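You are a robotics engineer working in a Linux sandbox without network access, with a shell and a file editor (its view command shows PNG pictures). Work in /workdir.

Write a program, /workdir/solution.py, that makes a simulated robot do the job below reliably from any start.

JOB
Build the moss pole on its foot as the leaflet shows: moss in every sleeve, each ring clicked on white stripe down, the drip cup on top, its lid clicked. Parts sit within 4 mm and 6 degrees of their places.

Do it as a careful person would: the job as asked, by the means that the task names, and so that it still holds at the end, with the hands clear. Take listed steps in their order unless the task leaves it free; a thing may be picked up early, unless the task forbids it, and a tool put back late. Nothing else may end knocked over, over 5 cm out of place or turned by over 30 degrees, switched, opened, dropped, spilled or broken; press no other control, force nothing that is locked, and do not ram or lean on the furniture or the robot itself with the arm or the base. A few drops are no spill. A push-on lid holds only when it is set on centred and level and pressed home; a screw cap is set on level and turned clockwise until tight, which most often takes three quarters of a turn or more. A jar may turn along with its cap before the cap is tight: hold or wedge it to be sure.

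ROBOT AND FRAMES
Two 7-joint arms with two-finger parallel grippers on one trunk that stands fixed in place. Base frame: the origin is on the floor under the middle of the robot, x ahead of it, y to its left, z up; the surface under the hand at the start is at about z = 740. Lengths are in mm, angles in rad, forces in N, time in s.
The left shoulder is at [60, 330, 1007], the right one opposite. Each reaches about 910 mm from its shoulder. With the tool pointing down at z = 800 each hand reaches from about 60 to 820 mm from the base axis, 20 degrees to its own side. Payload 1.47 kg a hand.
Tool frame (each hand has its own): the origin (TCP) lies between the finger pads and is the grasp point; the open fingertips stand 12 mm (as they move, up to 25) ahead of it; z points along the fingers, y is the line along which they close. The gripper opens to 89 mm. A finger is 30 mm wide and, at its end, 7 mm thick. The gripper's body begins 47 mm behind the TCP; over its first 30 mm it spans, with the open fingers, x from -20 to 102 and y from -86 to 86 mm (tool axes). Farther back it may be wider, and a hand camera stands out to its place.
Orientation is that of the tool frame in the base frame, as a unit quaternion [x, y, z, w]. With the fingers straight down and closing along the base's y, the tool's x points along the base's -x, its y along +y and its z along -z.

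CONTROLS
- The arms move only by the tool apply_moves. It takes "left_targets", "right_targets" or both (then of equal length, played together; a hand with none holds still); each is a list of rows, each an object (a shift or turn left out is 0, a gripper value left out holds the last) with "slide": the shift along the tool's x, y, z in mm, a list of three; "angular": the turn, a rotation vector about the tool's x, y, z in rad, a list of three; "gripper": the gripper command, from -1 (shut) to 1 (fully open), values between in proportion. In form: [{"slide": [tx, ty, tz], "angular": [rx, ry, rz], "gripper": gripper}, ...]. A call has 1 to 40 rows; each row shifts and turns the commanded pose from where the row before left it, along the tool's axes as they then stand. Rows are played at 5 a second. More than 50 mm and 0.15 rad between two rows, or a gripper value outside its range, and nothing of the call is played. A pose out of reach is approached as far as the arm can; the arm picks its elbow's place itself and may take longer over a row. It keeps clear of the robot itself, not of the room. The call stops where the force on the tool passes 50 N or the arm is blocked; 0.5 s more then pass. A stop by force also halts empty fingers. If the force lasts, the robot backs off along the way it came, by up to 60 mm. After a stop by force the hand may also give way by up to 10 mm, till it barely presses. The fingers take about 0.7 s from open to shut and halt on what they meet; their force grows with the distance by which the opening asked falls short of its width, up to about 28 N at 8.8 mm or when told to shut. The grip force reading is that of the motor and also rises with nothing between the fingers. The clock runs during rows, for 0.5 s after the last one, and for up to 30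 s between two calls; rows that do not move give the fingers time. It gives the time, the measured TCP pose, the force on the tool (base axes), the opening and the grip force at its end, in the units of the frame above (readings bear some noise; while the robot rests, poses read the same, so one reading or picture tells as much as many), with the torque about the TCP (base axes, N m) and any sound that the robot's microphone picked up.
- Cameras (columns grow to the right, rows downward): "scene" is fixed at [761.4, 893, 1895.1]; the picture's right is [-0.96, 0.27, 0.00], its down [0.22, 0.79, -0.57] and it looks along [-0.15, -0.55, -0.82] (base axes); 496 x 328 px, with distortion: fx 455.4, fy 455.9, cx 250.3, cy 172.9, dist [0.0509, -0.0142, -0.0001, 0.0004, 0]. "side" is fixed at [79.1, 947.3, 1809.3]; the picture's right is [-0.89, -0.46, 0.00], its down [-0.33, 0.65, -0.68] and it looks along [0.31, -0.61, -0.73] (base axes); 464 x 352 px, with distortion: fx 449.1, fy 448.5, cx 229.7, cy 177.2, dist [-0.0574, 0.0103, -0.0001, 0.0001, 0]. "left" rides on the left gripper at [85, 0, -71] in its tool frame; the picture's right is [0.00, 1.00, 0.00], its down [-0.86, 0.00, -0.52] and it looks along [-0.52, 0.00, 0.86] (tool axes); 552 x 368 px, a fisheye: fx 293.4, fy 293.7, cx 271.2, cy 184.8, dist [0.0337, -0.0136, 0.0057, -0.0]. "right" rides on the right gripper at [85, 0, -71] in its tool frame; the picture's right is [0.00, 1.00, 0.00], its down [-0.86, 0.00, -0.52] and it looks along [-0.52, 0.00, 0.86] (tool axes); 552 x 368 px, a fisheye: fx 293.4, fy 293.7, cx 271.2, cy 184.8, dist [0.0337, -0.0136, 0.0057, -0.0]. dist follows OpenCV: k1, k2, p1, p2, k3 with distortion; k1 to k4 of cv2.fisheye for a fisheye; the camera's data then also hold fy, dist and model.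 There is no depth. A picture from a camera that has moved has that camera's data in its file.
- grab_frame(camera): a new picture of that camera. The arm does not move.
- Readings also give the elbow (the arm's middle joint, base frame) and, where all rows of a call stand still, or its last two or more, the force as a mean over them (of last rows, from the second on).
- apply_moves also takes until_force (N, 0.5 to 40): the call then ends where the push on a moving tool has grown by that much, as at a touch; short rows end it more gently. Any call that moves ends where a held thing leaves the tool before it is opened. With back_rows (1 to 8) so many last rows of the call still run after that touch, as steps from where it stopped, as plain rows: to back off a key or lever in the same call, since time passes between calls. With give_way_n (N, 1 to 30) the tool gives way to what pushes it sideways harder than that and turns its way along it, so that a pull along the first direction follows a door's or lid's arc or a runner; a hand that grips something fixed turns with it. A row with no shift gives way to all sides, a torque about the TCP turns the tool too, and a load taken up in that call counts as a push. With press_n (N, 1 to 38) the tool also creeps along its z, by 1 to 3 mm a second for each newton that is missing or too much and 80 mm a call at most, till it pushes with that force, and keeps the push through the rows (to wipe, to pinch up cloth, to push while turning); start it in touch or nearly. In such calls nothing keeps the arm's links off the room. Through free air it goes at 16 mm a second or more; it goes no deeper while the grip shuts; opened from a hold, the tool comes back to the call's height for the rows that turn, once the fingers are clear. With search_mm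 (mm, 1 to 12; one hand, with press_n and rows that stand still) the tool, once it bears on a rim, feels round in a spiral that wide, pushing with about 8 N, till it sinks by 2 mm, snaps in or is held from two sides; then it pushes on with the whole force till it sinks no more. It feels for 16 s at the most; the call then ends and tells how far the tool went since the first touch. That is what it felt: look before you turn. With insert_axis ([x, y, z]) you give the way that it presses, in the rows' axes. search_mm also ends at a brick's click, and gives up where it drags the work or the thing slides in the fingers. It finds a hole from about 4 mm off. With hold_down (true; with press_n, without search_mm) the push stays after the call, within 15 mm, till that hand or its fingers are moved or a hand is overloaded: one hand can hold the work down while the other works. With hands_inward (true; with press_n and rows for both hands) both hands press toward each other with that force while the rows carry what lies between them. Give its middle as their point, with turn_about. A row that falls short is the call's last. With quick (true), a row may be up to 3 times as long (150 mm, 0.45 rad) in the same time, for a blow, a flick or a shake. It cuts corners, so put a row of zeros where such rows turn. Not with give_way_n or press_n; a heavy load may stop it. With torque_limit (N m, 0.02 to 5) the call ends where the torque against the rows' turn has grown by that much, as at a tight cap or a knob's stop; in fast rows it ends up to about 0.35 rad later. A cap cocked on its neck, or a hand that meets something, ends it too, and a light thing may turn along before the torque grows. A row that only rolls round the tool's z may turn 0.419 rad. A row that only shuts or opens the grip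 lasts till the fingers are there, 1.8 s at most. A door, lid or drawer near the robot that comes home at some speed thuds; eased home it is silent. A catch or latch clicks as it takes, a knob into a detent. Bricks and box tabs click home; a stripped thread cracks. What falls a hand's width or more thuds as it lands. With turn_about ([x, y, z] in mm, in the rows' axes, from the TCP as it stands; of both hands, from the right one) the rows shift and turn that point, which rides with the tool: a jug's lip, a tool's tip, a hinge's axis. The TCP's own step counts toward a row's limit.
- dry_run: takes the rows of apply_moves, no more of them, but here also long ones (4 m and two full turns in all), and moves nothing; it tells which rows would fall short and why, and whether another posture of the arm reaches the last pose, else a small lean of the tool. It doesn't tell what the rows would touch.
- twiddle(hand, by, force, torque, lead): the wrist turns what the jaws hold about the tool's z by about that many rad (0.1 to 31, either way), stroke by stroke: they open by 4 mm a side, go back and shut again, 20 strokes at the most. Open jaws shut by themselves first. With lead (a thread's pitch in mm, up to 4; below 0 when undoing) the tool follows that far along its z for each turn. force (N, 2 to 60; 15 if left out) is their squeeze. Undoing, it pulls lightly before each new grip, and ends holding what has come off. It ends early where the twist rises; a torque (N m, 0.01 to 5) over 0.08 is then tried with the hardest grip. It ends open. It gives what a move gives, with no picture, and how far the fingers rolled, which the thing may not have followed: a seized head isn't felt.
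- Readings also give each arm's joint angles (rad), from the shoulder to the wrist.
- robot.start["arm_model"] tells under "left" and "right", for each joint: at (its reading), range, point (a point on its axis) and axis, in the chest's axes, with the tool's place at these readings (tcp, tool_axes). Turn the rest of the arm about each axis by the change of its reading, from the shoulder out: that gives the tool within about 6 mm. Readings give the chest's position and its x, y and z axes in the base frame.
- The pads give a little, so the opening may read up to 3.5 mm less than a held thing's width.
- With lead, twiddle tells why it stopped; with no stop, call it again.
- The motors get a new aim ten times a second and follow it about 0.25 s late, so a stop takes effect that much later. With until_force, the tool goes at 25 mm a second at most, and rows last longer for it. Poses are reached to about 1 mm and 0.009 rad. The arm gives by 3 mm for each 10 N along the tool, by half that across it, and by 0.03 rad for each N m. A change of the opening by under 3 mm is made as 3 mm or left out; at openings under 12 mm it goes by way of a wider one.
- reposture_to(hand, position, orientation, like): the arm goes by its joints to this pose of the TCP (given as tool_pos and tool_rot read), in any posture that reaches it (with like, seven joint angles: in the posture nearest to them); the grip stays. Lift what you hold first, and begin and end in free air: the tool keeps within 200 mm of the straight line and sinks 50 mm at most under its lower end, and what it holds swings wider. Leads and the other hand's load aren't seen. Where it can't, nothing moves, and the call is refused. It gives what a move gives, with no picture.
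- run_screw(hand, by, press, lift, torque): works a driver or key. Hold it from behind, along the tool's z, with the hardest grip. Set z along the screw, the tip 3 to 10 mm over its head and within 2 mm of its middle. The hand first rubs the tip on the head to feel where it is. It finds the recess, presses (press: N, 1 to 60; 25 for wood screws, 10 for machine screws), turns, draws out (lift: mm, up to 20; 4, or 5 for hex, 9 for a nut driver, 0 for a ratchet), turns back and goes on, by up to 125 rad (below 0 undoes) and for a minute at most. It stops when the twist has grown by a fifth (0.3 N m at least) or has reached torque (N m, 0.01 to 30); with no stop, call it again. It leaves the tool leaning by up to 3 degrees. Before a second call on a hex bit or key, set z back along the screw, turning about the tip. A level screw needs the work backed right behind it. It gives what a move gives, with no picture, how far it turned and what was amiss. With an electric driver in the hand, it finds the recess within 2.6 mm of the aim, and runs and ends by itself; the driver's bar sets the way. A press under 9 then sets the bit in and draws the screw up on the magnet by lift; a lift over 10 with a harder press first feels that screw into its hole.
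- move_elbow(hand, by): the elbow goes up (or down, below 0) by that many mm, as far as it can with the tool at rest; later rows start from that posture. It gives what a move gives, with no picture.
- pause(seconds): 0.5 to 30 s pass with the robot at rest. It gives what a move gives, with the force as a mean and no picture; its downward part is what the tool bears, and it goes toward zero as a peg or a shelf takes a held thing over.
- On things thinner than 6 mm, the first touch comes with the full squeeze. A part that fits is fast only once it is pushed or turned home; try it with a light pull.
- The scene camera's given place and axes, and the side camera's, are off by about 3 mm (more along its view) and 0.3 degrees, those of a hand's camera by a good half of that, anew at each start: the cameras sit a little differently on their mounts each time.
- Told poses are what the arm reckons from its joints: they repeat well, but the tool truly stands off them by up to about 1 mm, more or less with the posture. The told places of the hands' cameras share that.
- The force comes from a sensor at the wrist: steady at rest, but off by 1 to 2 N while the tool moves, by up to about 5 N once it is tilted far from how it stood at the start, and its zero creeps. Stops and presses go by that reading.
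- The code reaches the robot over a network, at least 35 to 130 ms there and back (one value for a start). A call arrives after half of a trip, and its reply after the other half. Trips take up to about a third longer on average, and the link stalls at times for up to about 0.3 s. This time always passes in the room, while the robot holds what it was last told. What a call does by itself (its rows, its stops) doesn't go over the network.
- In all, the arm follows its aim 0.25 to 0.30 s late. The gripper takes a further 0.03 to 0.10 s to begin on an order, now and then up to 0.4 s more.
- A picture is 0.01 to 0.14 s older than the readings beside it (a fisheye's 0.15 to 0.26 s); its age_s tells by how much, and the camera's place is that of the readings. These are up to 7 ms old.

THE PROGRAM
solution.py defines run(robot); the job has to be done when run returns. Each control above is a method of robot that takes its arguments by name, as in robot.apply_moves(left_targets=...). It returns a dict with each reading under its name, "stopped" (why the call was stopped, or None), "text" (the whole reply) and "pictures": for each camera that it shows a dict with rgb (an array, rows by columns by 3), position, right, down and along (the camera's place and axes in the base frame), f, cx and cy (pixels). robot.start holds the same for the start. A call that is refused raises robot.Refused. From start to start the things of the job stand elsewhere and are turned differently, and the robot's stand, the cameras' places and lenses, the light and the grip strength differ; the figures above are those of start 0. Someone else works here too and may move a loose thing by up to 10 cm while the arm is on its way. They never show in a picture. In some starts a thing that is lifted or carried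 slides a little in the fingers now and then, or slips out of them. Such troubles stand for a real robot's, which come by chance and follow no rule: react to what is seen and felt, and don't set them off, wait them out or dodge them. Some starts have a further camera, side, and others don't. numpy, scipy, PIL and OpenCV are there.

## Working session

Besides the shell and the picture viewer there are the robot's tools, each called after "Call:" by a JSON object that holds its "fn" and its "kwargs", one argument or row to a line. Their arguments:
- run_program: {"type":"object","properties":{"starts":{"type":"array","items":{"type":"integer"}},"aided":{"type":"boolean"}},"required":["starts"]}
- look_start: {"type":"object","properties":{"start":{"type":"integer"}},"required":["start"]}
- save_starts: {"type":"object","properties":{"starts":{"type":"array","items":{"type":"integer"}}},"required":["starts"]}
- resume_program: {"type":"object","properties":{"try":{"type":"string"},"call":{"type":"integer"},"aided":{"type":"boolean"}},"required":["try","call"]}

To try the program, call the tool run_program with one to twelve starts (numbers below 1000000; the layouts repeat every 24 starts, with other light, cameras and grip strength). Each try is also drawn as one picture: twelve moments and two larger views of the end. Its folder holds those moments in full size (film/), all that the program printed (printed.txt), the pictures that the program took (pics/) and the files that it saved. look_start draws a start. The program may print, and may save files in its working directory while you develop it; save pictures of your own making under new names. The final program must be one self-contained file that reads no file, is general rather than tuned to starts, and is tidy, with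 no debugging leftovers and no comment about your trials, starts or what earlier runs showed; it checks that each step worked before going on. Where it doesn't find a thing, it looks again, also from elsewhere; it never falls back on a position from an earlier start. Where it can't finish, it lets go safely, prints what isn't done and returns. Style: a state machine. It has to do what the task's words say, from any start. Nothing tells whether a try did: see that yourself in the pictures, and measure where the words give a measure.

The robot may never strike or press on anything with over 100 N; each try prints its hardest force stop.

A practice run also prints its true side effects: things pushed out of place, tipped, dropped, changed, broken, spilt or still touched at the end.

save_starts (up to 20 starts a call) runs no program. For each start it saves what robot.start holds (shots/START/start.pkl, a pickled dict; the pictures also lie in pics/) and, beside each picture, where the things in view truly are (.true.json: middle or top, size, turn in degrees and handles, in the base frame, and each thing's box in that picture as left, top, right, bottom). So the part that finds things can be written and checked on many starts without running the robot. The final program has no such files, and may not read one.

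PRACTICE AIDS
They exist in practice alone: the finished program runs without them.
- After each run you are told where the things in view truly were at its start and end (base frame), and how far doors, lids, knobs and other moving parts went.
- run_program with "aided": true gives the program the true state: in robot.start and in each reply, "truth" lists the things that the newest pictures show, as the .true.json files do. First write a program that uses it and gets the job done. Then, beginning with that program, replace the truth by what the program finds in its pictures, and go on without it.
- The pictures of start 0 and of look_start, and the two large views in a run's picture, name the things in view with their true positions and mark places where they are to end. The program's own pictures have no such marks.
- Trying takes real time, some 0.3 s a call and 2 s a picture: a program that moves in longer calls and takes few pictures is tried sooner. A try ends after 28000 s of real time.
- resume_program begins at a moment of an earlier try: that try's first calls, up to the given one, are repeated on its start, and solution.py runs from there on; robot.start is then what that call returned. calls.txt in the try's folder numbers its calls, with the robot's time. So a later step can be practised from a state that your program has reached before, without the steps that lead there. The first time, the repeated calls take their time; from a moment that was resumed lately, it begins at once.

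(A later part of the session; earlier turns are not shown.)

```bash
cd /workdir; cat src/c_vision.py
```

```text
# --------------------------------------------------------------------------------------------
# Seeing
# --------------------------------------------------------------------------------------------

def ramp(value, zero, one):
    return np.clip((value - zero) / (one - zero), 0.0, 1.0)


def box(xs, ys, zs):
    return np.array([(x, y, z) for x in xs for y in ys for z in zs], float)


def gripper_hulls(opening):
    """Convex pieces of the gripper that its own camera sees, in the tool frame."""
    tip, hulls = fingertip(opening), [box((-22, 22), (-55, -20, 20, 55), (-42, -50))]
    for side in (-1, 1):
        pad = opening / 2 + np.array([0.0, 7.0, 13.0, 30.0])
        hulls.append(box((-15, 15), side * pad[:2], tip - np.array([0, 20, 42])))
        hulls.append(box((-10, 10), side * pad[1:3], tip - np.array([8, 42])))
        hulls.append(np.vstack([box((-15, 15), side * (pad[0] + [2, 19]), [tip - 40]),
                                box((-15, 15), side * (pad[0] + [-12, 36]), [tip - 62])]))
    return hulls


class View:
    """One picture of a hand camera, with its geometry and the colours of the kit marked."""

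    def __init__(self, picture, tool, opening):
        self.eye = np.array(picture["position"])
        self.axes = np.column_stack([picture["right"], picture["down"], picture["along"]])
        self.focal = np.array([picture["f"], picture.get("fy", picture["f"])])
        self.centre = np.array([picture["cx"], picture["cy"]]) - 0.5
        self.bend = np.append(picture["dist"][3::-1], 1.0)
        self.light = ((np.asarray(picture["rgb"], np.float32)[..., :3] / 255 + 0.055) / 1.055) ** 2.4
        self.shape = self.light.shape[:2]
        red, green, blue = cv2.split(np.log(cv2.GaussianBlur(self.light, (0, 0), 0.7) + 0.002))
        self.tones = np.dstack([red - green, blue - green, green])
        self.blocked = self.mask([placed(tool, hull) for hull in gripper_hulls(opening)], grow=4)
        self.hints, self.marks, self.evidence, self.pale = {}, {}, {}, None

    def project(self, points):
        local = (points - self.eye) @ self.axes
        off = np.maximum(np.hypot(local[..., 0], local[..., 1]), 1e-9)
        angle = np.minimum(np.arctan2(off, local[..., 2]), 1.5)
        radius = angle * np.polyval(self.bend, angle ** 2)
        return self.centre + self.focal * local[..., :2] * (radius / off)[..., None]

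    def rays(self, pixels):
        flat = (pixels - self.centre) / self.focal
        radius = np.maximum(np.linalg.norm(flat, axis=-1, keepdims=True), 1e-9)
        angles = np.linspace(0, 1.5, 151)
        angle = np.interp(radius, angles * np.polyval(self.bend, angles ** 2), angles)
        return np.concatenate([flat / radius * np.sin(angle), np.cos(angle)], -1) @ self.axes.T

    @staticmethod
    def sample(image, pixels, beyond=0.0):
        """Values of an image at a two-dimensional array of pixels."""
        return cv2.remap(np.asarray(image, np.float32), pixels.astype(np.float32), None,
                         cv2.INTER_LINEAR, borderValue=(beyond,) * 4)

    def polygon(self, hull):
        return cv2.convexHull(self.project(hull).astype(np.float32))

    def mask(self, hulls, grow=0):
        image = np.zeros(self.shape, np.uint8)
        for hull in hulls:
            if np.max(unit(hull - self.eye) @ self.axes[:, 2]) > 0.4:
                cv2.fillConvexPoly(image, np.round(self.polygon(hull) * 16).astype(np.int32), 1, shift=4)
        return cv2.dilate(image, np.ones((2 * grow + 1,) * 2, np.uint8)) > 0

    def parts_mask(self, parts, grow=0):
        return self.mask([hull for part in parts for hull in part.hulls()], grow)

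    def block_balls(self, centres, radii):
        """Marks what is hidden behind these balls."""
        angles = np.linspace(0, 2 * np.pi, 12, endpoint=False)[:, None]
        hulls = []
        for centre, radius in zip(centres, radii):
            first, second = across(unit(centre - self.eye))
            hulls.append(centre + radius * (np.cos(angles) * first + np.sin(angles) * second))
        self.blocked |= self.mask(hulls)

    def board_tone(self, board, parts):
        """The colour of the board in this picture, or None where too little of it is seen."""
        columns, rows = np.meshgrid(np.arange(0, self.shape[1], 4), np.arange(0, self.shape[0], 4))
        rays = self.rays(np.dstack([columns, rows]))
        ground = self.eye + rays * (BOARD_Z - self.eye[2]) / np.minimum(rays[..., 2:], -0.05)
        covered = self.blocked | self.parts_mask(parts)
        tones = self.tones[rows, columns][(board.outside(ground) < -8) & ~covered[rows, columns]]
        if len(tones) < 200:
            return None
        return np.median(tones[tones[:, 2] >= np.percentile(tones[:, 2], 60)], axis=0)

    def classify(self, board_tone):
        """Sorts the pixels by how their colour differs from the board's.

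        For each kind of part, a hint falls off at its outline, a mark says that a pixel has its
        colour, and the evidence is 1 on it, -1 on bare wood and near 0 on other things.
        """
        red, blue, light = cv2.split(self.tones - board_tone.astype(np.float32))
        warm, green = 0.54 * red - 0.84 * blue, -0.84 * red - 0.54 * blue
        lit, plain = ramp(light, -4.4, -3.6), ramp(green, 0.35, 0.2)
        self.hints = {
            FOOT: ramp(warm, 0.0, -0.3) * plain * ramp(light, -3.2, -2.4),
            SLEEVE: ramp(light, -1.2, -2.8) * (1 - ramp(green, 0.3, 0.6) * lit),
            MOSS: ramp(green, 0.04, 0.3) * ramp(red, -0.4, -0.2) * ramp(blue, -0.1, -0.3) * lit,
            RING: ramp(red, 0.0, -0.28) * ramp(green, 0.1, 0.35) * ramp(blue, 0.7, 0.4),
            CUP: ramp(warm, 0.25, -0.3) * plain * ramp(light, -2.6, -1.6),
            LID: ramp(blue, 0.35, 0.75) * ramp(red, -0.35, -0.75),
        }
        self.marks = {kind: hint > 0.5 for kind, hint in self.hints.items()}
        self.marks[FOOT] &= light < -0.45
        self.marks[RING] &= ramp(red, -0.2, -0.65) * ramp(green, 0.25, 0.6) > 0.5
        self.marks[CUP] = self.hints[CUP] > 0.6
        self.pale = (np.abs(green) < 0.14) & (np.abs(warm - 0.05) < 0.17) & (light > -0.7)
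        wood = (np.abs(green) < 0.14) & (warm > -0.08) & (light > -2.0)
        gap = int(10 * self.focal[0] / max(self.eye[2] - BOARD_Z - 50, 100)) | 1
        brush = cv2.getStructuringElement(cv2.MORPH_ELLIPSE, (gap, gap))
        for kind, mark in self.marks.items():
            filled = cv2.morphologyEx((mark & ~self.blocked).astype(np.uint8), cv2.MORPH_CLOSE, brush)
            outlines = cv2.findContours(filled, cv2.RETR_EXTERNAL, cv2.CHAIN_APPROX_SIMPLE)[0]
            cv2.drawContours(filled, outlines, -1, 1, cv2.FILLED)
            self.evidence[kind] = np.where(filled > 0, 1.0, np.where(wood & (kind is not CUP), -1.0, -0.3))

    def hidden(self, part, others):
        """Where the robot or a nearer part covers the picture."""
        reach = np.linalg.norm(part.middle - self.eye)
        nearer = [other for other in others if np.linalg.norm(other.middle - self.eye) < reach]
        return self.blocked | self.parts_mask(nearer, grow=2)

    def agreement(self, part, others):
        """The share of a part that is in view, and the mean evidence for it there."""
        hulls = part.hulls(part.coloured_pieces(self.eye))
        seen = self.mask(hulls) & ~self.hidden(part, others)
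        if seen.sum() < 40:
            return 0.0, 0.0
        return seen.sum() / cv2.contourArea(self.polygon(np.vstack(hulls))), self.evidence[part.kind][seen].mean()

    def unexplained(self, part, others):
        """The share of a part's picture that has its colour and lies on none of the others."""
        own, taken = self.parts_mask([part]), self.parts_mask(others)
        return np.sum(own & ~taken & ~self.blocked & (self.evidence[part.kind] > 0)) / max(own.sum(), 40)

    def coloured_share(self, part, others):
        """How much of a sleeve's floor, or of a ring's upper wall, has the part's colour."""
        angles = np.linspace(0, 2 * np.pi, 36, endpoint=False)
        outward = np.column_stack([np.cos(angles), np.sin(angles), 0 * angles]) @ part.frame[:3, :3].T
        if part.kind is SLEEVE:
            points = np.vstack([part.at(1) + radius * outward for radius in (6, 10, 14, 18)])
        else:
            points = part.at(part.kind.height - STRIPE_TOP / 2 - 0.5) + part.kind.radius * outward
            points = points[np.sum(unit(self.eye - points) * outward, axis=1) > 0.3]
        if len(points) < 4:
            return None
        pixels = self.project(points)[None]
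        seen = self.sample(self.hidden(part, others), pixels, beyond=1.0) < 0.1
        return self.sample(self.marks[part.kind], pixels)[seen].mean() if seen.mean() > 0.5 else None

    def find_edges(self, hint, pixels, normals, reach):
        """Looks along the normals for where a hint ends. Returns the offsets and the contrasts."""
        offsets = np.arange(-reach - 4.0, reach + 4.1, 0.5)
        line = pixels[:, None] + offsets[:, None] * normals[:, None]
        beside = normals[:, None, ::-1] * [1, -1]
        hints = sum(self.sample(hint, line + k * beside) for k in (-1.5, 0, 1.5)) / 3
        colours = sum(self.sample(self.light, line + k * beside) for k in (-1.5, 0, 1.5)) / 3

        def fall(values):
            smooth = cv2.blur(values, (4, 1))
            return smooth[:, 4:-12] - smooth[:, 13:-3]

        contrast, rows = fall(hints), np.arange(len(pixels))
        best = np.argmax(contrast * (1 - 0.4 * (offsets[8:-8] / reach) ** 2), axis=1)
        change = np.einsum("nsc,nc->ns", colours, unit(fall(colours)[rows, best]))
        slope = change[:, :-2] - change[:, 2:]
        near = best[:, None] + 7 + np.arange(-4, 5)
        peak = near[rows, np.argmax(slope[rows[:, None], near], axis=1)]
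        before, at, after = (slope[rows, peak + k] for k in (-1, 0, 1))
        fine = np.clip(0.5 * (after - before) / np.maximum(2 * at - before - after, 1e-6), -1, 1)
        return offsets[peak + 1] + 0.5 * fine, contrast[rows, best]

    def image_normals(self, points, tangents, outwards):
        pixels = self.project(points)
        normals = unit((self.project(points + 0.1 * tangents) - pixels)[:, ::-1] * [1, -1])
        facing = np.sum((self.project(points + 0.1 * outwards) - pixels) * normals, axis=1)
        return pixels, normals * np.sign(facing)[:, None]

    def outline(self, part, hidden):
        """The visible edges of a part, in groups: points, pixels, outward normals and their hint."""
        frame, pieces = part.frame, part.coloured_pieces(self.eye)
        eye = (self.eye - part.base) @ frame[:3, :3]
        masks = [self.mask([hull]) for hull in part.hulls(pieces)] if len(pieces) > 1 else []
        edges = [(rim_of(np.array(piece, float), eye), self.hints[part.kind], masks[:index] + masks[index + 1:])
                 for index, piece in enumerate(pieces)]
        if part.kind is RING:
            edges.append((ring_hole(eye), self.hints[RING], []))
        if part.kind is CUP and eye[2] > CUP.height + 10:
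            edges.append((hole_edge(CUP_MOUTH, CUP.height), self.tones[..., 2] / 3, []))
        for (points, tangents, outwards), hint, own in edges:
            shown = (points[:, 2] > part.sunk + 1) | (part.sunk == 0)
            if shown.any():
                points = placed(frame, points[shown])
                pixels, normals = self.image_normals(points, *(v[shown] @ frame[:3, :3].T for v in (tangents, outwards)))
                covered = np.any([hidden] + own, axis=0)
                free = self.sample(covered, (pixels + 2 * normals)[None], beyond=1.0)[0] < 0.1
                if free.sum() > 2:
                    yield points[free], pixels[free], normals[free], hint


def hole_edge(radius, height):
    """Points, tangents and inward directions along the edge of a round hole."""
    angles = np.linspace(0, 2 * np.pi, 44, endpoint=False)
    outward = np.column_stack([np.cos(angles), np.sin(angles), 0 * angles])
    return np.array([radius * outward + height * UP, np.cross(UP, outward), -outward])


def ring_hole(eye):
    """The near edge of the hole in a ring's shelf, as far as the ring's wall lets it be seen."""
    shelf, rim = (RING_SHELF[1], RING.height) if eye[2] > RING.height / 2 else (RING_SHELF[0], 0.0)
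    points, _, inward = edge = hole_edge(RING_HOLE, shelf)
    at_rim = points + (eye - points) * (rim - shelf) / (eye[2] - shelf + 1e-6)
    return edge[:, (inward @ eye < 0) & (np.hypot(at_rim[:, 0], at_rim[:, 1]) < 23)]


def rim_of(profile, eye):
    """Points, tangents and outward directions where a convex round solid turns away from the eye."""
    azimuth, off = np.arctan2(eye[1], eye[0]), max(np.hypot(eye[0], eye[1]), 1e-6)
    slants = unit(np.diff(profile, axis=0))
    normals = np.vstack([[0, -1], slants[:, ::-1] * [1, -1], [0, 1]])
    anchors = np.vstack([profile[0], profile])
    points, tangents = [], []
    for index, (radius, height) in enumerate(profile):
        angles = np.linspace(0, 2 * np.pi, int(2 * radius) + 4, endpoint=False)
        facing = [normals[k, 0] * (off * np.cos(angles) - anchors[k, 0])
                  + normals[k, 1] * (eye[2] - anchors[k, 1]) > 0 for k in (index, index + 1)]
        angles = angles[facing[0] != facing[1]] + azimuth
        points.append(np.column_stack([radius * np.cos(angles), radius * np.sin(angles), height + 0 * angles]))
        tangents.append(np.column_stack([-np.sin(angles), np.cos(angles), 0 * angles]))
    for low, high, normal in zip(profile[:-1], profile[1:], normals[1:]):
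        cosine = (low[0] - normal[1] * (eye[2] - low[1]) / normal[0]) / off
        if abs(cosine) < 1:
            count = int(np.linalg.norm(high - low) / 3) + 1
            shares = (np.arange(count)[:, None] + 0.5) / count
            for angle in azimuth + np.arccos(cosine) * np.array([-1, 1]):
                first, last = (np.array([r * np.cos(angle), r * np.sin(angle), z]) for r, z in (low, high))
                points.append(first + shares * (last - first))
                tangents.append(np.tile(unit(last - first), (count, 1)))
    points, tangents = np.vstack(points), np.vstack(tangents)
    outwards = unit(np.cross(tangents, points - eye))
    away = np.sum(outwards * (points - profile[:, 1].mean() * UP), axis=1, keepdims=True)
    return points, tangents, outwards * np.sign(away)


def robust_step(slopes, offsets, usable, scale, prior_slopes, prior_offsets):
    """A least-squares step towards the edges that were found, paying little heed to strays."""
    step = np.zeros(slopes.shape[1])
    for _ in range(5):
        weights = usable / (1 + ((offsets - slopes @ step) / scale) ** 2) ** 2 / (2 * scale) ** 2
        step = np.linalg.solve(slopes.T @ (weights[:, None] * slopes) + prior_slopes.T @ prior_slopes,
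                               slopes.T @ (weights * offsets) + prior_slopes.T @ prior_offsets)
    return step


def least_contrast(kind):
    return 0.07 if kind is CUP else 0.25


def fit(part, views, others=(), slack=(20, 20, 3, 0.3), reaches=(12, 7, 4, 3, 3)):
    """Moves a part until its outline lies on the edges in the views.

    The slack tells how far off it may be: in x, y and z, and in the direction of its axis. Several
    views never quite agree, so each of them may shift by a few pixels too.
    Returns the part and the share of its visible outline that has an edge.
    """
    alike = [other for other in others if other.kind is part.kind]
    hidden = [view.hidden(part, others) | view.parts_mask(alike, grow=2) for view in views]
    start, shifts = part, np.zeros((len(views), 2))
    stiffness = 1 / np.append(np.array(slack)[[0, 1, 2, 3, 3]], np.full(shifts.size, 1.0 if len(views) > 1 else 0.01))
    for reach in reaches:
        sideways = np.array(across(part.axis))
        rows = []
        for index, (view, covered) in enumerate(zip(views, hidden)):
            for points, pixels, normals, hint in view.outline(part, covered):
                offsets, contrast = view.find_edges(hint, pixels + shifts[index], normals, reach)
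                moves = list(np.eye(3)) + [np.cross(np.cross(part.axis, side), points - part.middle)
                                           for side in sideways]
                slopes = [np.sum((view.project(points + 0.01 * move) - pixels) * normals, 1) / 0.01
                          for move in moves]
                slopes += [normals * (other == index) for other in range(len(views))]
                rows.append(np.column_stack(slopes + [offsets, contrast > least_contrast(part.kind)]))
        if not rows:
            return start, 0.0
        rows = np.vstack(rows)
        slopes, offsets, usable = rows[:, :-2], rows[:, -2], rows[:, -1]
        back = np.concatenate([start.middle - part.middle, sideways @ start.axis, -shifts.ravel()])
        step = robust_step(slopes, offsets, usable, reach / 3, np.diag(stiffness), stiffness * back)
        part = part.centred(part.middle + step[:3], unit(part.axis + step[3:5] @ sideways))
        shifts += step[5:].reshape(-1, 2)
    matched = usable * ramp(np.abs(offsets - slopes @ step), 2.4, 0.6)
    return part, float(matched.sum() / max(len(rows), 25))
```

```bash
cd /workdir; cat src/d_scene.py src/b_arm.py src/e_hand.py
```

```text
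# --------------------------------------------------------------------------------------------
# What is on the table
# --------------------------------------------------------------------------------------------

CELL = 4.0
GROUND = np.dstack([*np.meshgrid(np.arange(120, 920, CELL), np.arange(-760, 760, CELL))])
GOOD_FIT, FAIR_FIT = 0.75, 0.55


def ground_at(height):
    return np.dstack([GROUND, np.broadcast_to(height, GROUND.shape[:2])])


def top_view(views, images, hidden, height):
    """The mean of the views' images on a level plane, cell by cell; 0 where no view sees it."""
    total = weight = 0.0
    for view, image, covered in zip(views, images, hidden):
        pixels = view.project(ground_at(height))
        total = total + view.sample(image * ~covered, pixels)
        weight = weight + view.sample(~covered, pixels)
    return total / np.maximum(weight, 1.0)


def stencil(length, width=None, yaw=0.0, reach=None):
    """An averaging kernel over the cells: a disc of that diameter, or a turned rectangle."""
    count = int((reach or length) / CELL)
    steps = CELL * np.arange(-count, count + 1)
    cells = np.dstack(np.meshgrid(steps, steps)) @ turn(UP, yaw)[:2, :2]
    if width is None:
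        inside = np.linalg.norm(cells, axis=2) <= length / 2
    else:
        inside = np.all(np.abs(cells) <= [length / 2, width / 2], axis=2)
    return (inside / inside.sum()).astype(np.float32)


def blob_scores(layer, length, width=None, yaws=(0.0,)):
    """How well a disc, or a rectangle at each yaw, is filled while its surroundings are not."""
    scores = []
    for yaw in yaws:
        inner, gap, outer = (stencil(length + more, width and width + more, yaw, length) for more in (-4, 12, 36))
        around = (outer > 0) & (gap == 0)
        crowded = cv2.filter2D(np.maximum(layer, 0), -1, (around / around.sum()).astype(np.float32))
        scores.append(cv2.filter2D(layer, -1, inner) - 1.5 * np.maximum(crowded - 0.2, 0))
    return np.array(scores)


def peaks(score, least, count):
    """The cells where a score is highest in its neighbourhood, best first."""
    score = cv2.GaussianBlur(score, (0, 0), 1.0)
    cells = np.argwhere((score >= cv2.dilate(score, np.ones((7, 7), np.uint8))) & (score > least))
    return sorted(map(tuple, cells), key=lambda cell: -score[cell])[:count]


def find_board(views):
    """The rectangle of the board's size that takes in the most pale wood, or None."""
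    parts = [np.any([view.marks[kind] for kind in (SLEEVE, MOSS, RING, LID)], axis=0) for view in views]
    pale = top_view(views, [2.0 * view.pale - 1 for view in views],
                    [view.blocked | covered for view, covered in zip(views, parts)], BOARD_Z)
    best = 0.25, None
    for yaw in np.radians(np.arange(-10, 10.1, 0.5)):
        kernel = stencil(BOARD_SIZE[1] + 1, BOARD_SIZE[0] + 1, yaw + np.pi / 2)
        score = cv2.filter2D(pale, -1, kernel, borderType=cv2.BORDER_CONSTANT)
        cell = np.unravel_index(np.argmax(score), score.shape)
        if score[cell] > best[0]:
            best = score[cell], Board(GROUND[cell], turn(UP, yaw)[:2, :2])
    return best[1]


def wrong_way_up(part, views, others):
    """Above 0 where a sleeve's floor or a ring's stripe is seen at the part's top end."""
    if part.kind not in (SLEEVE, RING):
        return 0.0
    doubts = [0.0]
    for view in views:
        shares = [view.coloured_share(end, others) for end in (part, part.flipped())]
        if None not in shares:
            doubts.append(shares[1] - shares[0])
    return max(doubts) + min(doubts)


class Scene:
    """The board, the loose parts on and beside it, and the pole as far as it is built."""

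    def __init__(self, board):
        self.board, self.loose, self.pole = board, [], []
        self.in_hand = None

    @property
    def parts(self):
        return self.loose + self.pole

    @property
    def steps_left(self):
        return STEPS[max(len(self.pole) - 1, 0):]

    @property
    def socket(self):
        """The part of the pole that takes the next one."""
        return self.pole[-2] if self.pole[-1].kind is MOSS else self.pole[-1]

    def next_place(self):
        """The next part where it is to end."""
        kind = self.steps_left[0]
        sunk = 0.0 if kind is RING else kind.sink
        return Part(kind, self.socket.top - kind.sink * UP, sunk=sunk)

    def others(self, part):
        return [other for other in self.parts if other is not part and other.sunk < other.kind.height]

    def missing(self, kind):
        """How many parts of a kind are still to be found."""
        found = sum(part.kind is kind for part in self.loose) + (self.in_hand is kind)
        return self.steps_left.count(kind) - found

    @property
    def unfound(self):
        return sum(self.missing(kind) for kind in set(STEPS))

    def move_pole(self, shift):
        self.pole = [part.moved(pose(shift)) for part in self.pole]

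    def nearest(self, part):
        """The loose part that is most likely this one."""
        alike = [other for other in self.loose if other.kind is part.kind]
        return min(alike, key=lambda other: np.linalg.norm(other.middle - part.middle), default=None)

    def rests(self, part):
        """Poses near this one in which it can rest: standing, lying or leaning over the board's edge."""
        board, radius, half = self.board, part.kind.radius, part.kind.height / 2
        outside, way_up = board.outside(part.middle), np.sign(part.axis[2])
        if abs(part.axis[2]) < 0.16 and abs(outside) > half / 3:
            return [part.centred(part.middle, unit(part.axis * [1, 1, 0])).resting(board.level(part.middle))]
        if abs(part.axis[2]) < np.cos(0.45):
            return [part.resting(TABLE_Z if outside > -half / 2 else BOARD_Z)]
        standing, poses = part.centred(part.middle, way_up * UP), []
        if -4 < outside < radius + 6:
            lean = np.arctan2(BOARD_Z - TABLE_Z, max(outside, 3) + radius - 0.3 * half - 1)
            axis = np.cos(lean) * UP + np.sin(lean) * board.outward(part.middle)
            poses.append(part.centred(part.middle, way_up * axis).resting(TABLE_Z))
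        if not 5 < outside < radius - 4:
            poses.append(standing.resting(BOARD_Z if outside < radius / 2 else TABLE_Z))
        return poses

    def rested(self, part):
        return max(self.rests(part), key=lambda rest: rest.axis @ part.axis)

    def settle(self, guess, views, others):
        """Fits a loose part; it rests on the board or table unless the pictures speak against it."""
        upright = guess.lean < 0.1 and self.board.outside(guess.middle) < -20
        free, free_quality = fit(guess, views, others, slack=(20, 20, 4, 0.04 if upright else 0.25))
        rested, quality = max((fit(rest, views, others, slack=(10, 10, 2, 0.02), reaches=(5, 3, 3))
                               for rest in self.rests(free)), key=lambda result: result[1])
        return (self.rested(rested), quality) if quality > free_quality - 0.2 else (free, free_quality)

    def identify(self, guess, views, others):
        """Fits a loose part both ways up where there is doubt, and keeps the better."""
        part, quality = self.settle(guess, views, others)
        doubt = wrong_way_up(part, views, others)
        if part.kind in (FOOT, MOSS) or (quality > GOOD_FIT and doubt < 0.1 and part.lean < 1.0):
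            return part, quality
        other, other_quality = self.settle(part.flipped(), views, others)
        gain = other_quality - quality + doubt - wrong_way_up(other, views, others)
        return (other, other_quality) if gain > (0.15 if part.lean < 1.0 else 0.03) else (part, quality)

    def guesses(self, kind, views, known, margin, fallen):
        """Poses in which a part would cover its colour where no known part explains the pictures."""
        hidden = [view.blocked | view.parts_mask(known, grow=1) for view in views]
        evidence, level = [view.evidence[kind] for view in views], self.board.level(GROUND)
        region = np.all(self.board.excess(GROUND) < [margin / 3, margin], axis=2)

        def cover(height, *shape):
            return blob_scores(top_view(views, evidence, hidden, level + height), *shape) * region

        heights = {FOOT: (5,), LID: (9,), RING: (14, 26)}.get(kind, np.linspace(4, kind.height - 4, 4))
        score = np.mean([cover(height, 2 * kind.radius)[0] for height in heights], axis=0)
        found = [Part(kind, ground_at(level)[cell]) for cell in peaks(score, 0.2, 6)]
        if fallen:
            yaws = np.linspace(0, np.pi, 12, endpoint=False)
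            scores = cover(kind.radius, kind.height, 2 * kind.radius, yaws)
            for cell in peaks(scores.max(axis=0), 0.3, 4):
                axis = turn(UP, yaws[np.argmax(scores[(slice(None), *cell)])])[:, 0]
                axis = axis * np.sign((GROUND[cell] - self.board.middle) @ axis[:2] + 1e-6)
                found.append(Part(kind, np.zeros(3)).centred(ground_at(level + kind.radius)[cell], axis))
        return found

    def search(self, kind, views, known, least, margin=170.0, fallen=False):
        """Parts of a kind that the views show besides the known ones, best first."""
        results = []
        for guess in self.guesses(kind, views, known, margin, fallen):
            part, quality = self.identify(guess, views, known)
            shares, support = np.array([view.agreement(part, known) for view in views]).T
            if quality > least and shares.max() > 0.4 and np.average(support, weights=shares) > 0.3:
                results.append((quality + 0.3 * np.average(support, weights=shares), part))
        found = []
        for _, part in sorted(results, key=lambda result: -result[0]):
            apart = all(other.distance(part.middle) > 0.6 * part.kind.radius for other in known + found)
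            if apart and any(view.unexplained(part, known + found) > 0.4 for view in views):
                found.append(part)
        return found

    def find_missing(self, views, margin=170.0):
        """Adds the loose parts that the views show: first the plain ones, then the hard ones."""
        for least, fallen in ((GOOD_FIT, False), (FAIR_FIT, True)):
            for kind in (SLEEVE, MOSS, RING, LID, CUP):
                if self.missing(kind) > 0:
                    self.loose += self.search(kind, views, self.parts, least, margin, fallen)[:self.missing(kind)]

    def find_foot(self, views):
        """Finds the foot and moves the pole to it. Tells whether it was seen."""
        feet = self.search(FOOT, views, [], FAIR_FIT)
        if feet and self.pole:
            self.move_pole((feet[0].base - self.pole[0].base) * [1, 1, 0])
        self.pole = self.pole or [self.rested(replace(foot, axis=UP)) for foot in feet[:1]]
        return bool(feet)

    def shows_seated(self, views):
        """Whether the next part is seen in its place on the pole."""
        place = self.next_place()
        if place.kind is MOSS:
            shares, support = np.array([view.agreement(replace(place, sunk=75), self.loose) for view in views]).T
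            return shares.max() > 0.5 and np.average(support, weights=shares) > 0.4
        seen, quality = fit(place, views, self.others(None), slack=(5, 5, 5, 0.05))
        off = seen.top - place.top
        return quality > 0.5 and np.hypot(*off[:2]) < 7 and abs(off[2]) < 6 and seen.lean < 0.1

    def update(self, view, wanted=None):
        """Drops the parts that a view shows to be gone, refits the near ones and finds the missing."""
        share, support = view.agreement(self.pole[0], self.others(self.pole[0]))
        if share > 0.3 and support < 0.3:
            self.find_foot([view])
        for part in list(self.loose):
            share, support = view.agreement(part, self.others(part))
            near = wanted is not None and wanted.distance(part.middle) < 90
            if share < 0.6 or (support > 0.25 and not near):
                continue
            self.loose.remove(part)
            better, quality = self.identify(part, [view], self.others(None))
            if quality > (FAIR_FIT if part is wanted else GOOD_FIT):
                self.loose.append(better)
            elif support > -0.1 and part is not wanted:
                self.loose.append(part)
        self.find_missing([view])


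# --------------------------------------------------------------------------------------------
# The arms
# --------------------------------------------------------------------------------------------

class Arm:
    """Kinematics of one arm. Its methods work on stacks of postures and poses."""

    def __init__(self, start, hand):
        model = start["arm_model"][hand]
        chest = pose(start["chest position"], np.array(start["chest axes"]).T)
        self.at = np.array(model["at"])
        self.low, self.high = np.array(model["range"]).T
        self.points = placed(chest, np.array(model["point"]))
        self.axes = unit(np.array(model["axis"]) @ chest[:3, :3].T)
        self.tool = chest @ pose(model["tcp"], np.array(model["tool_axes"]).T)
        self.shoulder = self.points[1]
        self.outward = np.sign(self.shoulder[1])

    def links(self, q):
        """For each link, the rigid motion away from the model's reference posture."""
        change = (q - self.at)[:, :, None, None]
        skew = np.cross(np.eye(3)[None], self.axes[:, None, :])
        turns = np.eye(3) + np.sin(change) * skew + (1 - np.cos(change)) * (skew @ skew)
        moves = np.tile(np.eye(4), (len(q), 7, 1, 1))
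        moves[:, :, :3, :3] = turns
        moves[:, :, :3, 3] = self.points - np.einsum("kjab,jb->kja", turns, self.points)
        for joint in range(1, 7):
            moves[:, joint] = moves[:, joint - 1] @ moves[:, joint]
        return moves

    def tools(self, q):
        return self.links(q)[:, 6] @ self.tool

    def step_towards(self, q, goals, elbow_out=None):
        """One damped Newton step; returns the change of the joints and what was amiss (mm)."""
        moves = self.links(q)
        tools = moves[:, 6] @ self.tool
        axes = np.einsum("kjab,jb->kja", moves[:, :, :3, :3], self.axes)
        points = np.einsum("kjab,jb->kja", moves[:, :, :3, :3], self.points) + moves[:, :, :3, 3]
        twist = Rotation.from_matrix(goals[:, :3, :3] @ tools[:, :3, :3].transpose(0, 2, 1))
        error = [goals[:, :3, 3] - tools[:, :3, 3], LEVER * twist.as_rotvec()]
        slope = [np.cross(axes, tools[:, None, :3, 3] - points), LEVER * axes]
        if elbow_out is not None:
            side = self.outward * unit(np.cross(UP, goals[:, :3, 3] - self.shoulder))
            error.append((elbow_out - np.sum((points[:, 3] - self.shoulder) * side, 1))[:, None])
            swing = np.cross(axes, points[:, None, 3] - points) @ side[:, :, None]
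            swing[:, 3:] = 0
            slope.append(swing)
        error, slope = np.concatenate(error, 1), np.concatenate(slope, 2)
        amiss = np.linalg.norm(error, axis=1)
        damping = (10 + 0.1 * amiss ** 2)[:, None, None] * np.eye(7)
        change = np.linalg.solve(slope @ slope.transpose(0, 2, 1) + damping, slope @ error[:, :, None])
        return change[:, :, 0], amiss

    def follow(self, q, goals, steps=4, margin=0.12):
        """Where the joints go when the tool slides to the goals, and whether it gets there."""
        for _ in range(steps):
            q = q + self.step_towards(q, goals)[0]
        return q, (self.step_towards(q, goals)[1] < 2.0) & self.within_range(q, margin)

    def solve(self, goals, elbow_out, wrist_over):
        """Elbow-up postures for the goals, with the elbow so many mm outward of its plane.

        With wrist_over the forearm is rolled half round, which reaches nearer to the shoulder.
        """
        reach = goals[:, :3, 3] - self.shoulder
        q = np.tile([0.0, -0.3, 0.0, 2.0, 0.0, 1.2, 0.0], (len(goals), 1))
        q[:, 1] = np.where(np.linalg.norm(reach, axis=1) > 520, 0.4, -0.4)
        q[:, 0] = np.arctan2(reach[:, 1], reach[:, 0]) * self.axes[0, 2]
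        q[wrist_over, 4:6] = np.pi, -1.2
        facing = np.einsum("kab,ka->kb", self.tools(q)[:, :3, :3], goals[:, :3, 1])
        roll = np.sign(self.axes[6] @ self.tool[:3, 2])
        q[:, 6] = roll * np.arctan2(-facing[:, 0], facing[:, 1])
        for _ in range(22):
            change, amiss = self.step_towards(q, goals, elbow_out)
            q = q + change
        q[:, [0, 2, 4, 6]] = (q[:, [0, 2, 4, 6]] + np.pi) % (2 * np.pi) - np.pi
        return q, (amiss < 2.0) & self.within_range(q)

    def within_range(self, q, margin=0.12):
        inside = np.all((q > self.low + margin) & (q < self.high - margin), axis=1)
        return inside & (q[:, 3] > 0.53 + margin)

    def strain(self, q):
        """The seconds that it is worth to keep so far from the joints' ends and from full stretch."""
        room = np.minimum(q - self.low, self.high - q).min(axis=1)
        return 3 * ramp(room, 0.45, 0.12) ** 2 + 3 * ramp(q[:, 3], 2.3, 2.7)


class Hand:
    """One arm with its gripper and camera: the commands to it and what it last reported."""

    def __init__(self, robot, name):
        self.robot, self.name, self.arm = robot, name, Arm(robot.start, name)
        self.held = None  # the part in its fingers, in the tool frame
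        self.misread = 0.0  # how much too high the camera saw that part
        self.snapped = False
        self.read(robot.start)
        self.aim = self.tool  # the commanded pose

    def read(self, reply):
        def own(key):
            return np.array(reply[f"{self.name}_{key}"], float)

        self.tool = pose(own("tool_pos"), Rotation.from_quat(own("tool_rot")).as_matrix())
        self.joints, self.opening = own("joint angles"), float(own("grip_width"))
        self.stopped = reply.get("stopped")
        self.snapped |= any(line.startswith("heard") and ("snap" in line or "click" in line)
                            for line in reply.get("text", "").splitlines())

    @property
    def lost_load(self):
        return self.held is not None and self.opening < self.held.kind.width - 8

    @property
    def fits_on_pole(self):
        """Whether the held part can be put on the pole without the fingers touching that."""
        held, tip = self.held, fingertip(self.held.kind.width)
        lowest = min((np.array([x, 0, tip]) - held.base) @ held.axis for x in (-15, 15))
        return lowest + self.misread > held.kind.finger_floor - 4 and angle_between(held.axis, -UP) < 0.6

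    def play(self, rows, **options):
        """Plays rows; tells whether they all ran."""
        for first in range(0, len(rows), 40):
            self.read(self.robot.apply_moves(**{f"{self.name}_targets": rows[first:first + 40]}, **options))
            if self.stopped:
                self.aim = self.tool
                return False
        return True

    def slide(self, *legs, opening=None, **options):
        """Moves the tool in straight lines; each leg is a pose and the length of a row in mm."""
        rows = []
        for goal, step in legs:
            shift = goal[:3, 3] - self.aim[:3, 3]
            twist = Rotation.from_matrix(self.aim[:3, :3].T @ goal[:3, :3]).as_rotvec()
            count = int(max(np.linalg.norm(shift) / step, np.linalg.norm(twist) / 0.1)) + 1
            for index in range(count):
                axes = self.aim[:3, :3] @ turn(twist, index / count)
                rows.append({"slide": (shift @ axes / count).tolist(), "angular": (twist / count).tolist()})
            self.aim = goal
        if opening is not None:
            rows[0]["gripper"] = 2 * opening / FULL_OPENING - 1
        return self.play(rows, **options)

    def rise(self, height, opening=None):
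        return self.slide((shifted(self.aim, height * UP), 25), opening=opening)

    def grip(self, opening):
        self.play([{"gripper": 2 * opening / FULL_OPENING - 1}])

    def reposture(self, joints):
        """Goes by the joints to a posture; tells whether it got there."""
        goal = self.arm.tools(joints[None])[0]
        try:
            self.read(self.robot.reposture_to(
                hand=self.name, position=goal[:3, 3].tolist(), like=joints.tolist(),
                orientation=Rotation.from_matrix(goal[:3, :3]).as_quat().tolist()))
        except self.robot.Refused:
            return False
        self.aim = self.tool if self.stopped else goal
        return not self.stopped

    def rest(self):
        self.read(self.robot.pause(seconds=0.5))

    def look(self):
        self.rest()
        return View(self.robot.grab_frame(camera=self.name)["pictures"][self.name], self.tool, self.opening)
```

```bash
cd /workdir; cat src/f_plan.py
```

```text
# --------------------------------------------------------------------------------------------
# Planning
# --------------------------------------------------------------------------------------------

LEAST_GAP = 5.0
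CAMERA = np.array([85.0, 0.0, -71.0])
LOOK_GAP = 25.0  # between the held part and the pole while both are looked at
LOOK_ANGLE = 0.22  # between the fingers' direction and the camera's line to the pole then
CLEAR_HEIGHT = BOARD_Z + 110  # above all loose parts
STRAIGHT_TILTS = (0.0, 0.2, 0.4)  # of the fingers against a part's axis, to put it on the pole
STEEP_TILTS = (0.55, 0.8, 1.05)  # to stand a lying part up
YAWS = np.linspace(0, 2 * np.pi, 24, endpoint=False)


def gripper_balls(opening):
    """Balls (x, y, z, radius) that stand for the gripper in the tool frame; fingers are points."""
    half, tip = opening / 2, fingertip(opening)
    balls = [(90, 0, -79, 25), (55, 0, -105, 20), (-42, 0, -90, 23), (-42, 0, -108, 23),
             (0, 0, -64, 23), (0, 0, -165, 45), (0, 0, -205, 45), (0, 0, -250, 48)]
    for side in (-1, 1):
        balls += [(x, side * (half + y), tip - z, 0)
                  for x in (-15, 15) for y, z in ((0, 0), (7, 0), (13, 8), (13, 26), (15, 42))]
        balls += [(0, side * (half + 7), tip, 0), (0, side * (half + 13), tip - 17, 0),
                  (0, side * (half + 12), tip - 54, 17), (0, side * (half + 26), tip - 76, 21),
                  (0, side * 34, -64, 24), (0, side * 27, -100, 32), (0, side * 20, -135, 38)]
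    return np.array(balls, float)


def load_balls(held):
    """Balls that stand for a held part in the tool frame."""
    if held is None:
        return np.zeros((0, 4))
    return np.array([(*held.at(share * held.kind.height), held.kind.radius) for share in (0.25, 0.5, 0.75)])


def all_placed(frames, points):
    return np.einsum("kab,nb->kna", frames[:, :3, :3], points) + frames[:, None, :3, 3]


def arm_balls(arm, postures, opening, held=None):
    """Centres (for each posture) and radii of balls that stand for an arm, upper arm first."""
    links, points = arm.links(postures), arm.points
    upper = points[1] + np.linspace(0, 1, 5)[:, None] * (points[2] - points[1])
    back = arm.axes[4] * np.dot(points[3] - points[4], arm.axes[4])
    elbow = np.array([points[3], points[4] + 0.85 * back, points[4] + 0.65 * back])
    bulge = np.outer([40, 72, 72, 0], arm.outward * arm.axes[5])
    fore = points[4] + np.outer([0.45, 0.25, 0.0, 0.0], back) + bulge
    tool = np.vstack([gripper_balls(opening), load_balls(held)])
    centres = [all_placed(links[:, 1], upper), all_placed(links[:, 3], elbow), all_placed(links[:, 4], fore),
               all_placed(links[:, 6] @ arm.tool, tool[:, :3])]
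    return np.concatenate(centres, 1), np.concatenate([[65] * 5, [85, 60, 55, 50, 45, 50, 58], tool[:, 3]])


def travel_time(starts, ends):
    return 0.9 + 1.1 * np.abs(ends - starts).max(-1)


def crowding(gap):
    """The seconds that it is worth to avoid so narrow a gap."""
    return np.where(gap < LEAST_GAP, np.inf, 8 * ramp(gap, 22, LEAST_GAP) ** 2)


def finger_opening(kind):
    return min(kind.width + 26.0, FULL_OPENING)


def raised(tools, heights):
    result = tools.copy()
    result[:, 2, 3] += heights
    return result


@dataclass
class Stops:
    """Ways to work at one place: the tool poses there, postures to come in from, and their costs."""

    tools: np.ndarray
    postures: np.ndarray
    costs: np.ndarray


@dataclass
class Plan:
    """Which hand takes which part how, and whether only to put it down again elsewhere."""

    cost: float
    hand: Hand
    part: Part
    grasp: np.ndarray
    posture: np.ndarray
    relay: bool

    def grasp_of(self, part):
        """The same grasp for the part as it now stands."""
        change = turn_onto(self.part.axis, part.axis)
        return pose(part.middle + change @ (self.grasp[:3, 3] - self.part.middle), change @ self.grasp[:3, :3])


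class Planner:
    """Chooses grasps, postures and ways that keep clear of the scene and of the robot itself."""

    def __init__(self, scene, hands):
        self.scene, self.hands = scene, hands
        self.parked = {hand: self.viewpoint(hand, 330, 460) for hand in hands}

    @staticmethod
    def viewpoint(hand, x, y, z=1130):
        """A posture from which the hand's camera looks down at the table; y counts to its side."""
        side = hand.arm.outward
        goal = pose([x, side * y, z], pointing_down(-side * 0.35, -0.26))
        return hand.arm.solve(goal[None], np.array([80.0]), np.array([False]))[0][0]

    def other(self, hand):
        return next(other for other in self.hands if other is not hand)

    def room_gaps(self, centres, radii, ignore=()):
        """For each set of balls, the least gap to the parts, the table and the leaflet."""
        board, heights = self.scene.board, centres[..., 2]
        floor = np.where(board.outside(centres) < radii + 4, BOARD_Z, TABLE_Z)
        beyond = board.beyond(centres) - 40
        gaps = [heights - floor + np.where(radii == 0, 3 * (heights - floor), 0),
                0.59 * (heights - TABLE_Z) - 0.81 * beyond, 130 - beyond, 720 - np.abs(centres[..., 1])]
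        gaps += [part.distance(centres) for part in self.scene.parts if part not in ignore]
        return np.min(np.min(gaps, axis=0) - radii, axis=1)

    def gaps(self, hand, postures, opening, held=None, ignore=(), other_parked=True):
        """For each posture, the least gap between this arm and anything else."""
        centres, radii = arm_balls(hand.arm, postures, opening, held)
        other = self.other(hand)
        other_posture = self.parked[other] if other_parked else other.joints
        other_centres, other_radii = arm_balls(other.arm, other_posture[None], FULL_OPENING)
        columns = [arm.shoulder - drop * UP for arm in (hand.arm, other.arm) for drop in range(70, 400, 55)]
        fixed = np.vstack([other_centres[0, other_radii > 20], columns])
        fixed_radii = np.concatenate([other_radii[other_radii > 20] + 20, np.full(len(columns), 75)])
        far = (np.arange(len(radii)) >= 7) & (radii > 0)
        to_fixed = np.linalg.norm(centres[:, far, None] - fixed, axis=3) - fixed_radii - radii[far, None]
        to_self = np.linalg.norm(centres[:, 11:, None] - centres[:, None, :5], axis=3) - 70 - radii[11:, None]
        return np.min([self.room_gaps(centres[:, 5:], radii[5:], ignore),
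                       to_fixed.min((1, 2)), to_self.min((1, 2))], axis=0)

    def stops(self, hand, entries, tools, openings, ignore, held=None):
        """All postures from which the tool can slide from an entry pose to its working pose.

        The first opening is that at the entry; the fingers pass through the others at work.
        """
        free = np.all([self.room_gaps(all_placed(tools, balls[:, :3]), balls[:, 3], ignore) > LEAST_GAP
                       for balls in map(gripper_balls, openings[1:])], axis=0)
        index, elbow, over = (a.ravel() for a in np.meshgrid(np.flatnonzero(free), (80, 170, -80), (0, 1)))
        if len(index) == 0:
            return None
        postures, usable = hand.arm.solve(entries[index], elbow, over > 0)
        if not usable.any():
            return None
        index, postures, costs = index[usable], postures[usable], (3.0 * over + 0.5 * (elbow != 80))[usable]
        gap, now = self.gaps(hand, postures, openings[0], held), postures
        above = raised(tools, entries[:, 2, 3] - tools[:, 2, 3])
        for goals in (above, (above + tools) / 2, tools):
            now, usable = hand.arm.follow(now, goals[index])
            gap = np.min([gap] + [self.gaps(hand, now, opening, None, ignore) for opening in openings[1:]], 0)
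            costs = costs + np.where(usable, 0.0, np.inf)
        costs = costs + crowding(gap) + hand.arm.strain(postures) + hand.arm.strain(now)
        usable = np.isfinite(costs)
        return Stops(tools[index][usable], postures[usable], costs[usable]) if usable.any() else None

    @staticmethod
    def grasps(part, tilt, relay):
        """Tool poses all round a part, with the fingers leaning by the tilt against its axis."""
        kind = part.kind
        level = unit(np.cross(UP, part.axis)) if part.lean > 0.01 else across(part.axis)[1]
        own_axes = np.column_stack([np.cross(level, part.axis), level, part.axis])
        axes = np.array([own_axes @ pointing_down(yaw, tilt) for yaw in YAWS])
        axes = axes[axes[:, 2, 2] < -0.45]
        if relay and abs(tilt) > max(STRAIGHT_TILTS):
            point, depth = part.at(kind.waist), 9.0
        else:
            point, depth = part.at(kind.finger_floor + 15 * abs(np.sin(tilt))), 0.0
        return np.array([pose(point - (fingertip(kind.width) - depth) * a[:, 2], a) for a in axes])

    @staticmethod
    def hover_heights(tools):
        """How far above a grasp the hand comes in."""
        return np.maximum(CLEAR_HEIGHT + 20 - tools[..., 2, 3], 60.0)

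    def pick_stops(self, hand, part, tilt, relay):
        tools, kind = self.grasps(part, tilt, relay), part.kind
        if len(tools) == 0:
            return None
        openings = FULL_OPENING, finger_opening(kind), kind.width
        return self.stops(hand, raised(tools, self.hover_heights(tools)), tools, openings, [part])

    @staticmethod
    def tools_for(held, place, axes):
        """The tool poses with these axes that bring a held part's middle to that of a place."""
        return np.array([pose(place.middle - a @ held.middle, a) for a in axes])

    @staticmethod
    def turned_axes(held, lean):
        """Tool axes for all yaws that give a held part this lean, with the fingers mostly down."""
        axis = pointing_down() @ held.axis
        wanted = np.array([np.copysign(np.sin(lean), axis[0]), 0.0, np.cos(lean)])
        return np.array([turn(UP, yaw) @ turn_onto(axis, wanted) @ pointing_down() for yaw in YAWS])

    @staticmethod
    def look_offset(held):
        """From where a held part is seated to where it and the pole's top are both in view."""
        sight = np.array([-np.sin(LOOK_ANGLE), 0.0, np.cos(LOOK_ANGLE)])
        rim = held.at(-LOOK_GAP)
        seen = CAMERA + sight * np.dot(rim - CAMERA, held.axis) / np.dot(sight, held.axis)
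        return held.at(held.kind.sink) - seen

    def pole_stops(self, hand, held):
        """Ways to put a held part on the pole."""
        kind, offset = held.kind, self.look_offset(held)
        tools = self.tools_for(held, self.scene.next_place(), self.turned_axes(held, 0.0))
        entries = np.array([shifted(tool, tool[:3, :3] @ offset) for tool in tools])
        openings = kind.width, finger_opening(kind)
        return self.stops(hand, entries, raised(tools, kind.drop), openings, self.scene.pole, held)

    def free_spots(self, hand, but):
        """Points on the board with room round them, handy for this hand and for the pole's."""
        scene, spots = self.scene, ground_at(BOARD_Z + 20)[::5, ::5].reshape(-1, 3)
        builder = min(self.hands, key=lambda h: np.linalg.norm(h.arm.shoulder - scene.pole[0].base))
        room = np.min([part.distance(spots) for part in scene.parts if part is not but], axis=0)
        costs = np.where((scene.board.outside(spots) < -55) & (room > 55), 0.0, np.inf)
        costs += np.maximum(110 - room, 0) + np.maximum(150 - scene.pole[0].distance(spots), 0)
        for arm in (hand.arm, builder.arm):
            costs += np.maximum(np.abs(np.linalg.norm((spots - arm.shoulder)[:, :2], axis=1) - 450) - 70, 0)
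        chosen = []
        while len(chosen) < 4 and np.isfinite(costs.min()):
            chosen.append(spots[np.argmin(costs)])
            costs[np.linalg.norm(spots - chosen[-1], axis=1) < 90] = np.inf
        return chosen

    def spot_stops(self, hand, held, but=None):
        """Ways to put a held part down on the board: upright if the wrist allows, else lying."""
        lean = 0.0 if angle_between(held.axis, -UP) < max(STEEP_TILTS) + 0.3 else np.pi / 2
        axes, tools = self.turned_axes(held, lean), []
        for spot in self.free_spots(hand, but):
            place = held.centred(spot, axes[0] @ held.axis).resting(BOARD_Z)
            tools += list(self.tools_for(held, place, axes))
        if not tools:
            return None
        tools, openings = np.array(tools), (held.kind.width, finger_opening(held.kind), held.kind.width)
        lowest = min(placed(tools[0], gripper_balls(opening)[:, :3])[:, 2].min() for opening in openings)
        tools = raised(tools, max(BOARD_Z + 2.5 - lowest, 0))
        return self.stops(hand, raised(tools, CLEAR_HEIGHT - BOARD_Z), tools, openings, [but], held)

    def plans(self, parts, tilts, relay):
        """The best plan for each hand, part and tilt that has one."""
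        for hand in self.hands:
            for tilt in sorted({sign * tilt for tilt in tilts for sign in (-1, 1)}):
                drops = None
                for part in parts:
                    picks = self.pick_stops(hand, part, tilt, relay)
                    if picks is None:
                        continue
                    held = part.moved(np.linalg.inv(picks.tools[0]))
                    drops = self.spot_stops(hand, held, part) if relay else drops or self.pole_stops(hand, held)
                    if drops is None:
                        continue
                    onward = (travel_time(picks.postures[:, None], drops.postures) + drops.costs).min(1)
                    costs = picks.costs + travel_time(hand.joints, picks.postures) + onward
                    costs += 8 * np.abs(picks.tools[:, 2, 1]) + (0 if relay else (35 if part.kind.clicks else 10) * abs(tilt))
                    costs += np.linalg.norm(part.base - self.scene.pole[0].base) / 60
                    best = np.argmin(costs)
                    yield Plan(costs[best], hand, part, picks.tools[best], picks.postures[best], relay)

    def choices(self):
        """Plans for the next step, best first: straight to the pole, by way of the board, or
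        clearing a neighbour away."""
        wanted = [part for part in self.scene.loose if part.kind is self.scene.steps_left[0]]
        neighbours = [other for other in self.scene.loose if other not in wanted
                      and any(other.distance(part.middle) < 70 for part in wanted)]
        upright = [part for part in wanted if part.lean < 0.8]
        all_tilts = STRAIGHT_TILTS + STEEP_TILTS
        for parts, tilts, relay in ((upright, STRAIGHT_TILTS, False), (wanted, all_tilts, True),
                                    (wanted, np.add(STEEP_TILTS, np.pi / 2), True), (neighbours, all_tilts, True)):
            yield from sorted(self.plans(parts, tilts, relay), key=lambda plan: plan.cost)

    def can_slide(self, hand, goal, opening, ignore):
        """Whether the tool gets to a pose in a straight line, clear of everything but the ignored."""
        postures, start = hand.joints[None], hand.tool[:3, 3]
        for share in (0.3, 0.6, 0.8, 1.0):
            step = pose(start + share * (goal[:3, 3] - start), goal[:3, :3])
            postures, usable = hand.arm.follow(postures, step[None], steps=6, margin=0.03)
            if not usable[0] or self.gaps(hand, postures, opening, None, ignore, other_parked=False)[0] < 1:
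                return False
        return True

    def way_gaps(self, hand, starts, ends):
        """The least gap on each straight way of the joints; negative where it swings too wide."""
        shares = np.linspace(0, 1, 21)[:, None]
        postures = (starts[:, None] + shares * (ends - starts)[:, None]).reshape(-1, 7)
        gaps = self.gaps(hand, postures, hand.opening, hand.held, other_parked=False).reshape(-1, 21)
        path = hand.arm.tools(postures)[:, :3, 3].reshape(-1, 21, 3)
        swing = np.linalg.norm(path - path[:, :1] - shares * (path[:, -1:] - path[:, :1]), axis=2).max(1)
        sink = np.minimum(path[:, 0, 2], path[:, -1, 2]) - path[..., 2].min(1)
        allowed = np.minimum(25, np.minimum(gaps[:, :1] + 120 * shares.T, gaps[:, -1:] + 120 * (1 - shares.T)))
        return np.where((swing < 180) & (sink < 40), (gaps - allowed).min(1) + 3, -1.0)

    def ways(self, hand, goal):
        """Lists of postures that lead to the goal with room to spare, quickest first."""
        start = hand.joints
        if self.gaps(hand, goal[None], hand.opening, hand.held, other_parked=False)[0] < 0:
            return
        if self.way_gaps(hand, start[None], goal[None])[0] > 0:
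            yield [goal]
        middles = start + np.array([0, 0.25, 0.5, 0.75, 1])[:, None] * (goal - start)
        tools = hand.arm.tools(middles)
        outward = unit((tools[:, :3, 3] - hand.arm.shoulder) * [1, 1, 0])
        vias = [self.parked[hand][None]]
        for lift in (0, 60, 130, 210, 300):
            for spread in (0, -110, 110):
                goals = raised(tools, lift)
                goals[:, :3, 3] += spread * outward
                postures, usable = hand.arm.follow(middles, goals, steps=10)
                vias.append(postures[usable])
        vias = np.vstack(vias)
        vias = vias[self.gaps(hand, vias, hand.opening, hand.held, other_parked=False) > 25]
        if len(vias) == 0:
            return
        firsts = self.way_gaps(hand, np.tile(start, (len(vias), 1)), vias) > 0
        lasts = self.way_gaps(hand, vias, np.tile(goal, (len(vias), 1))) > 0
        pairs = [(a, b) for a in np.flatnonzero(firsts) for b in np.flatnonzero(lasts)]
        pairs.sort(key=lambda p: travel_time(start, vias[p[0]]) + travel_time(vias[p[1]], goal)
                   + (p[0] != p[1]) * travel_time(vias[p[0]], vias[p[1]]))
        for a, b in pairs[:300]:
            if a == b:
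                yield [vias[a], goal]
            elif self.way_gaps(hand, vias[[a]], vias[[b]])[0] > 0:
                yield [vias[a], vias[b], goal]
```

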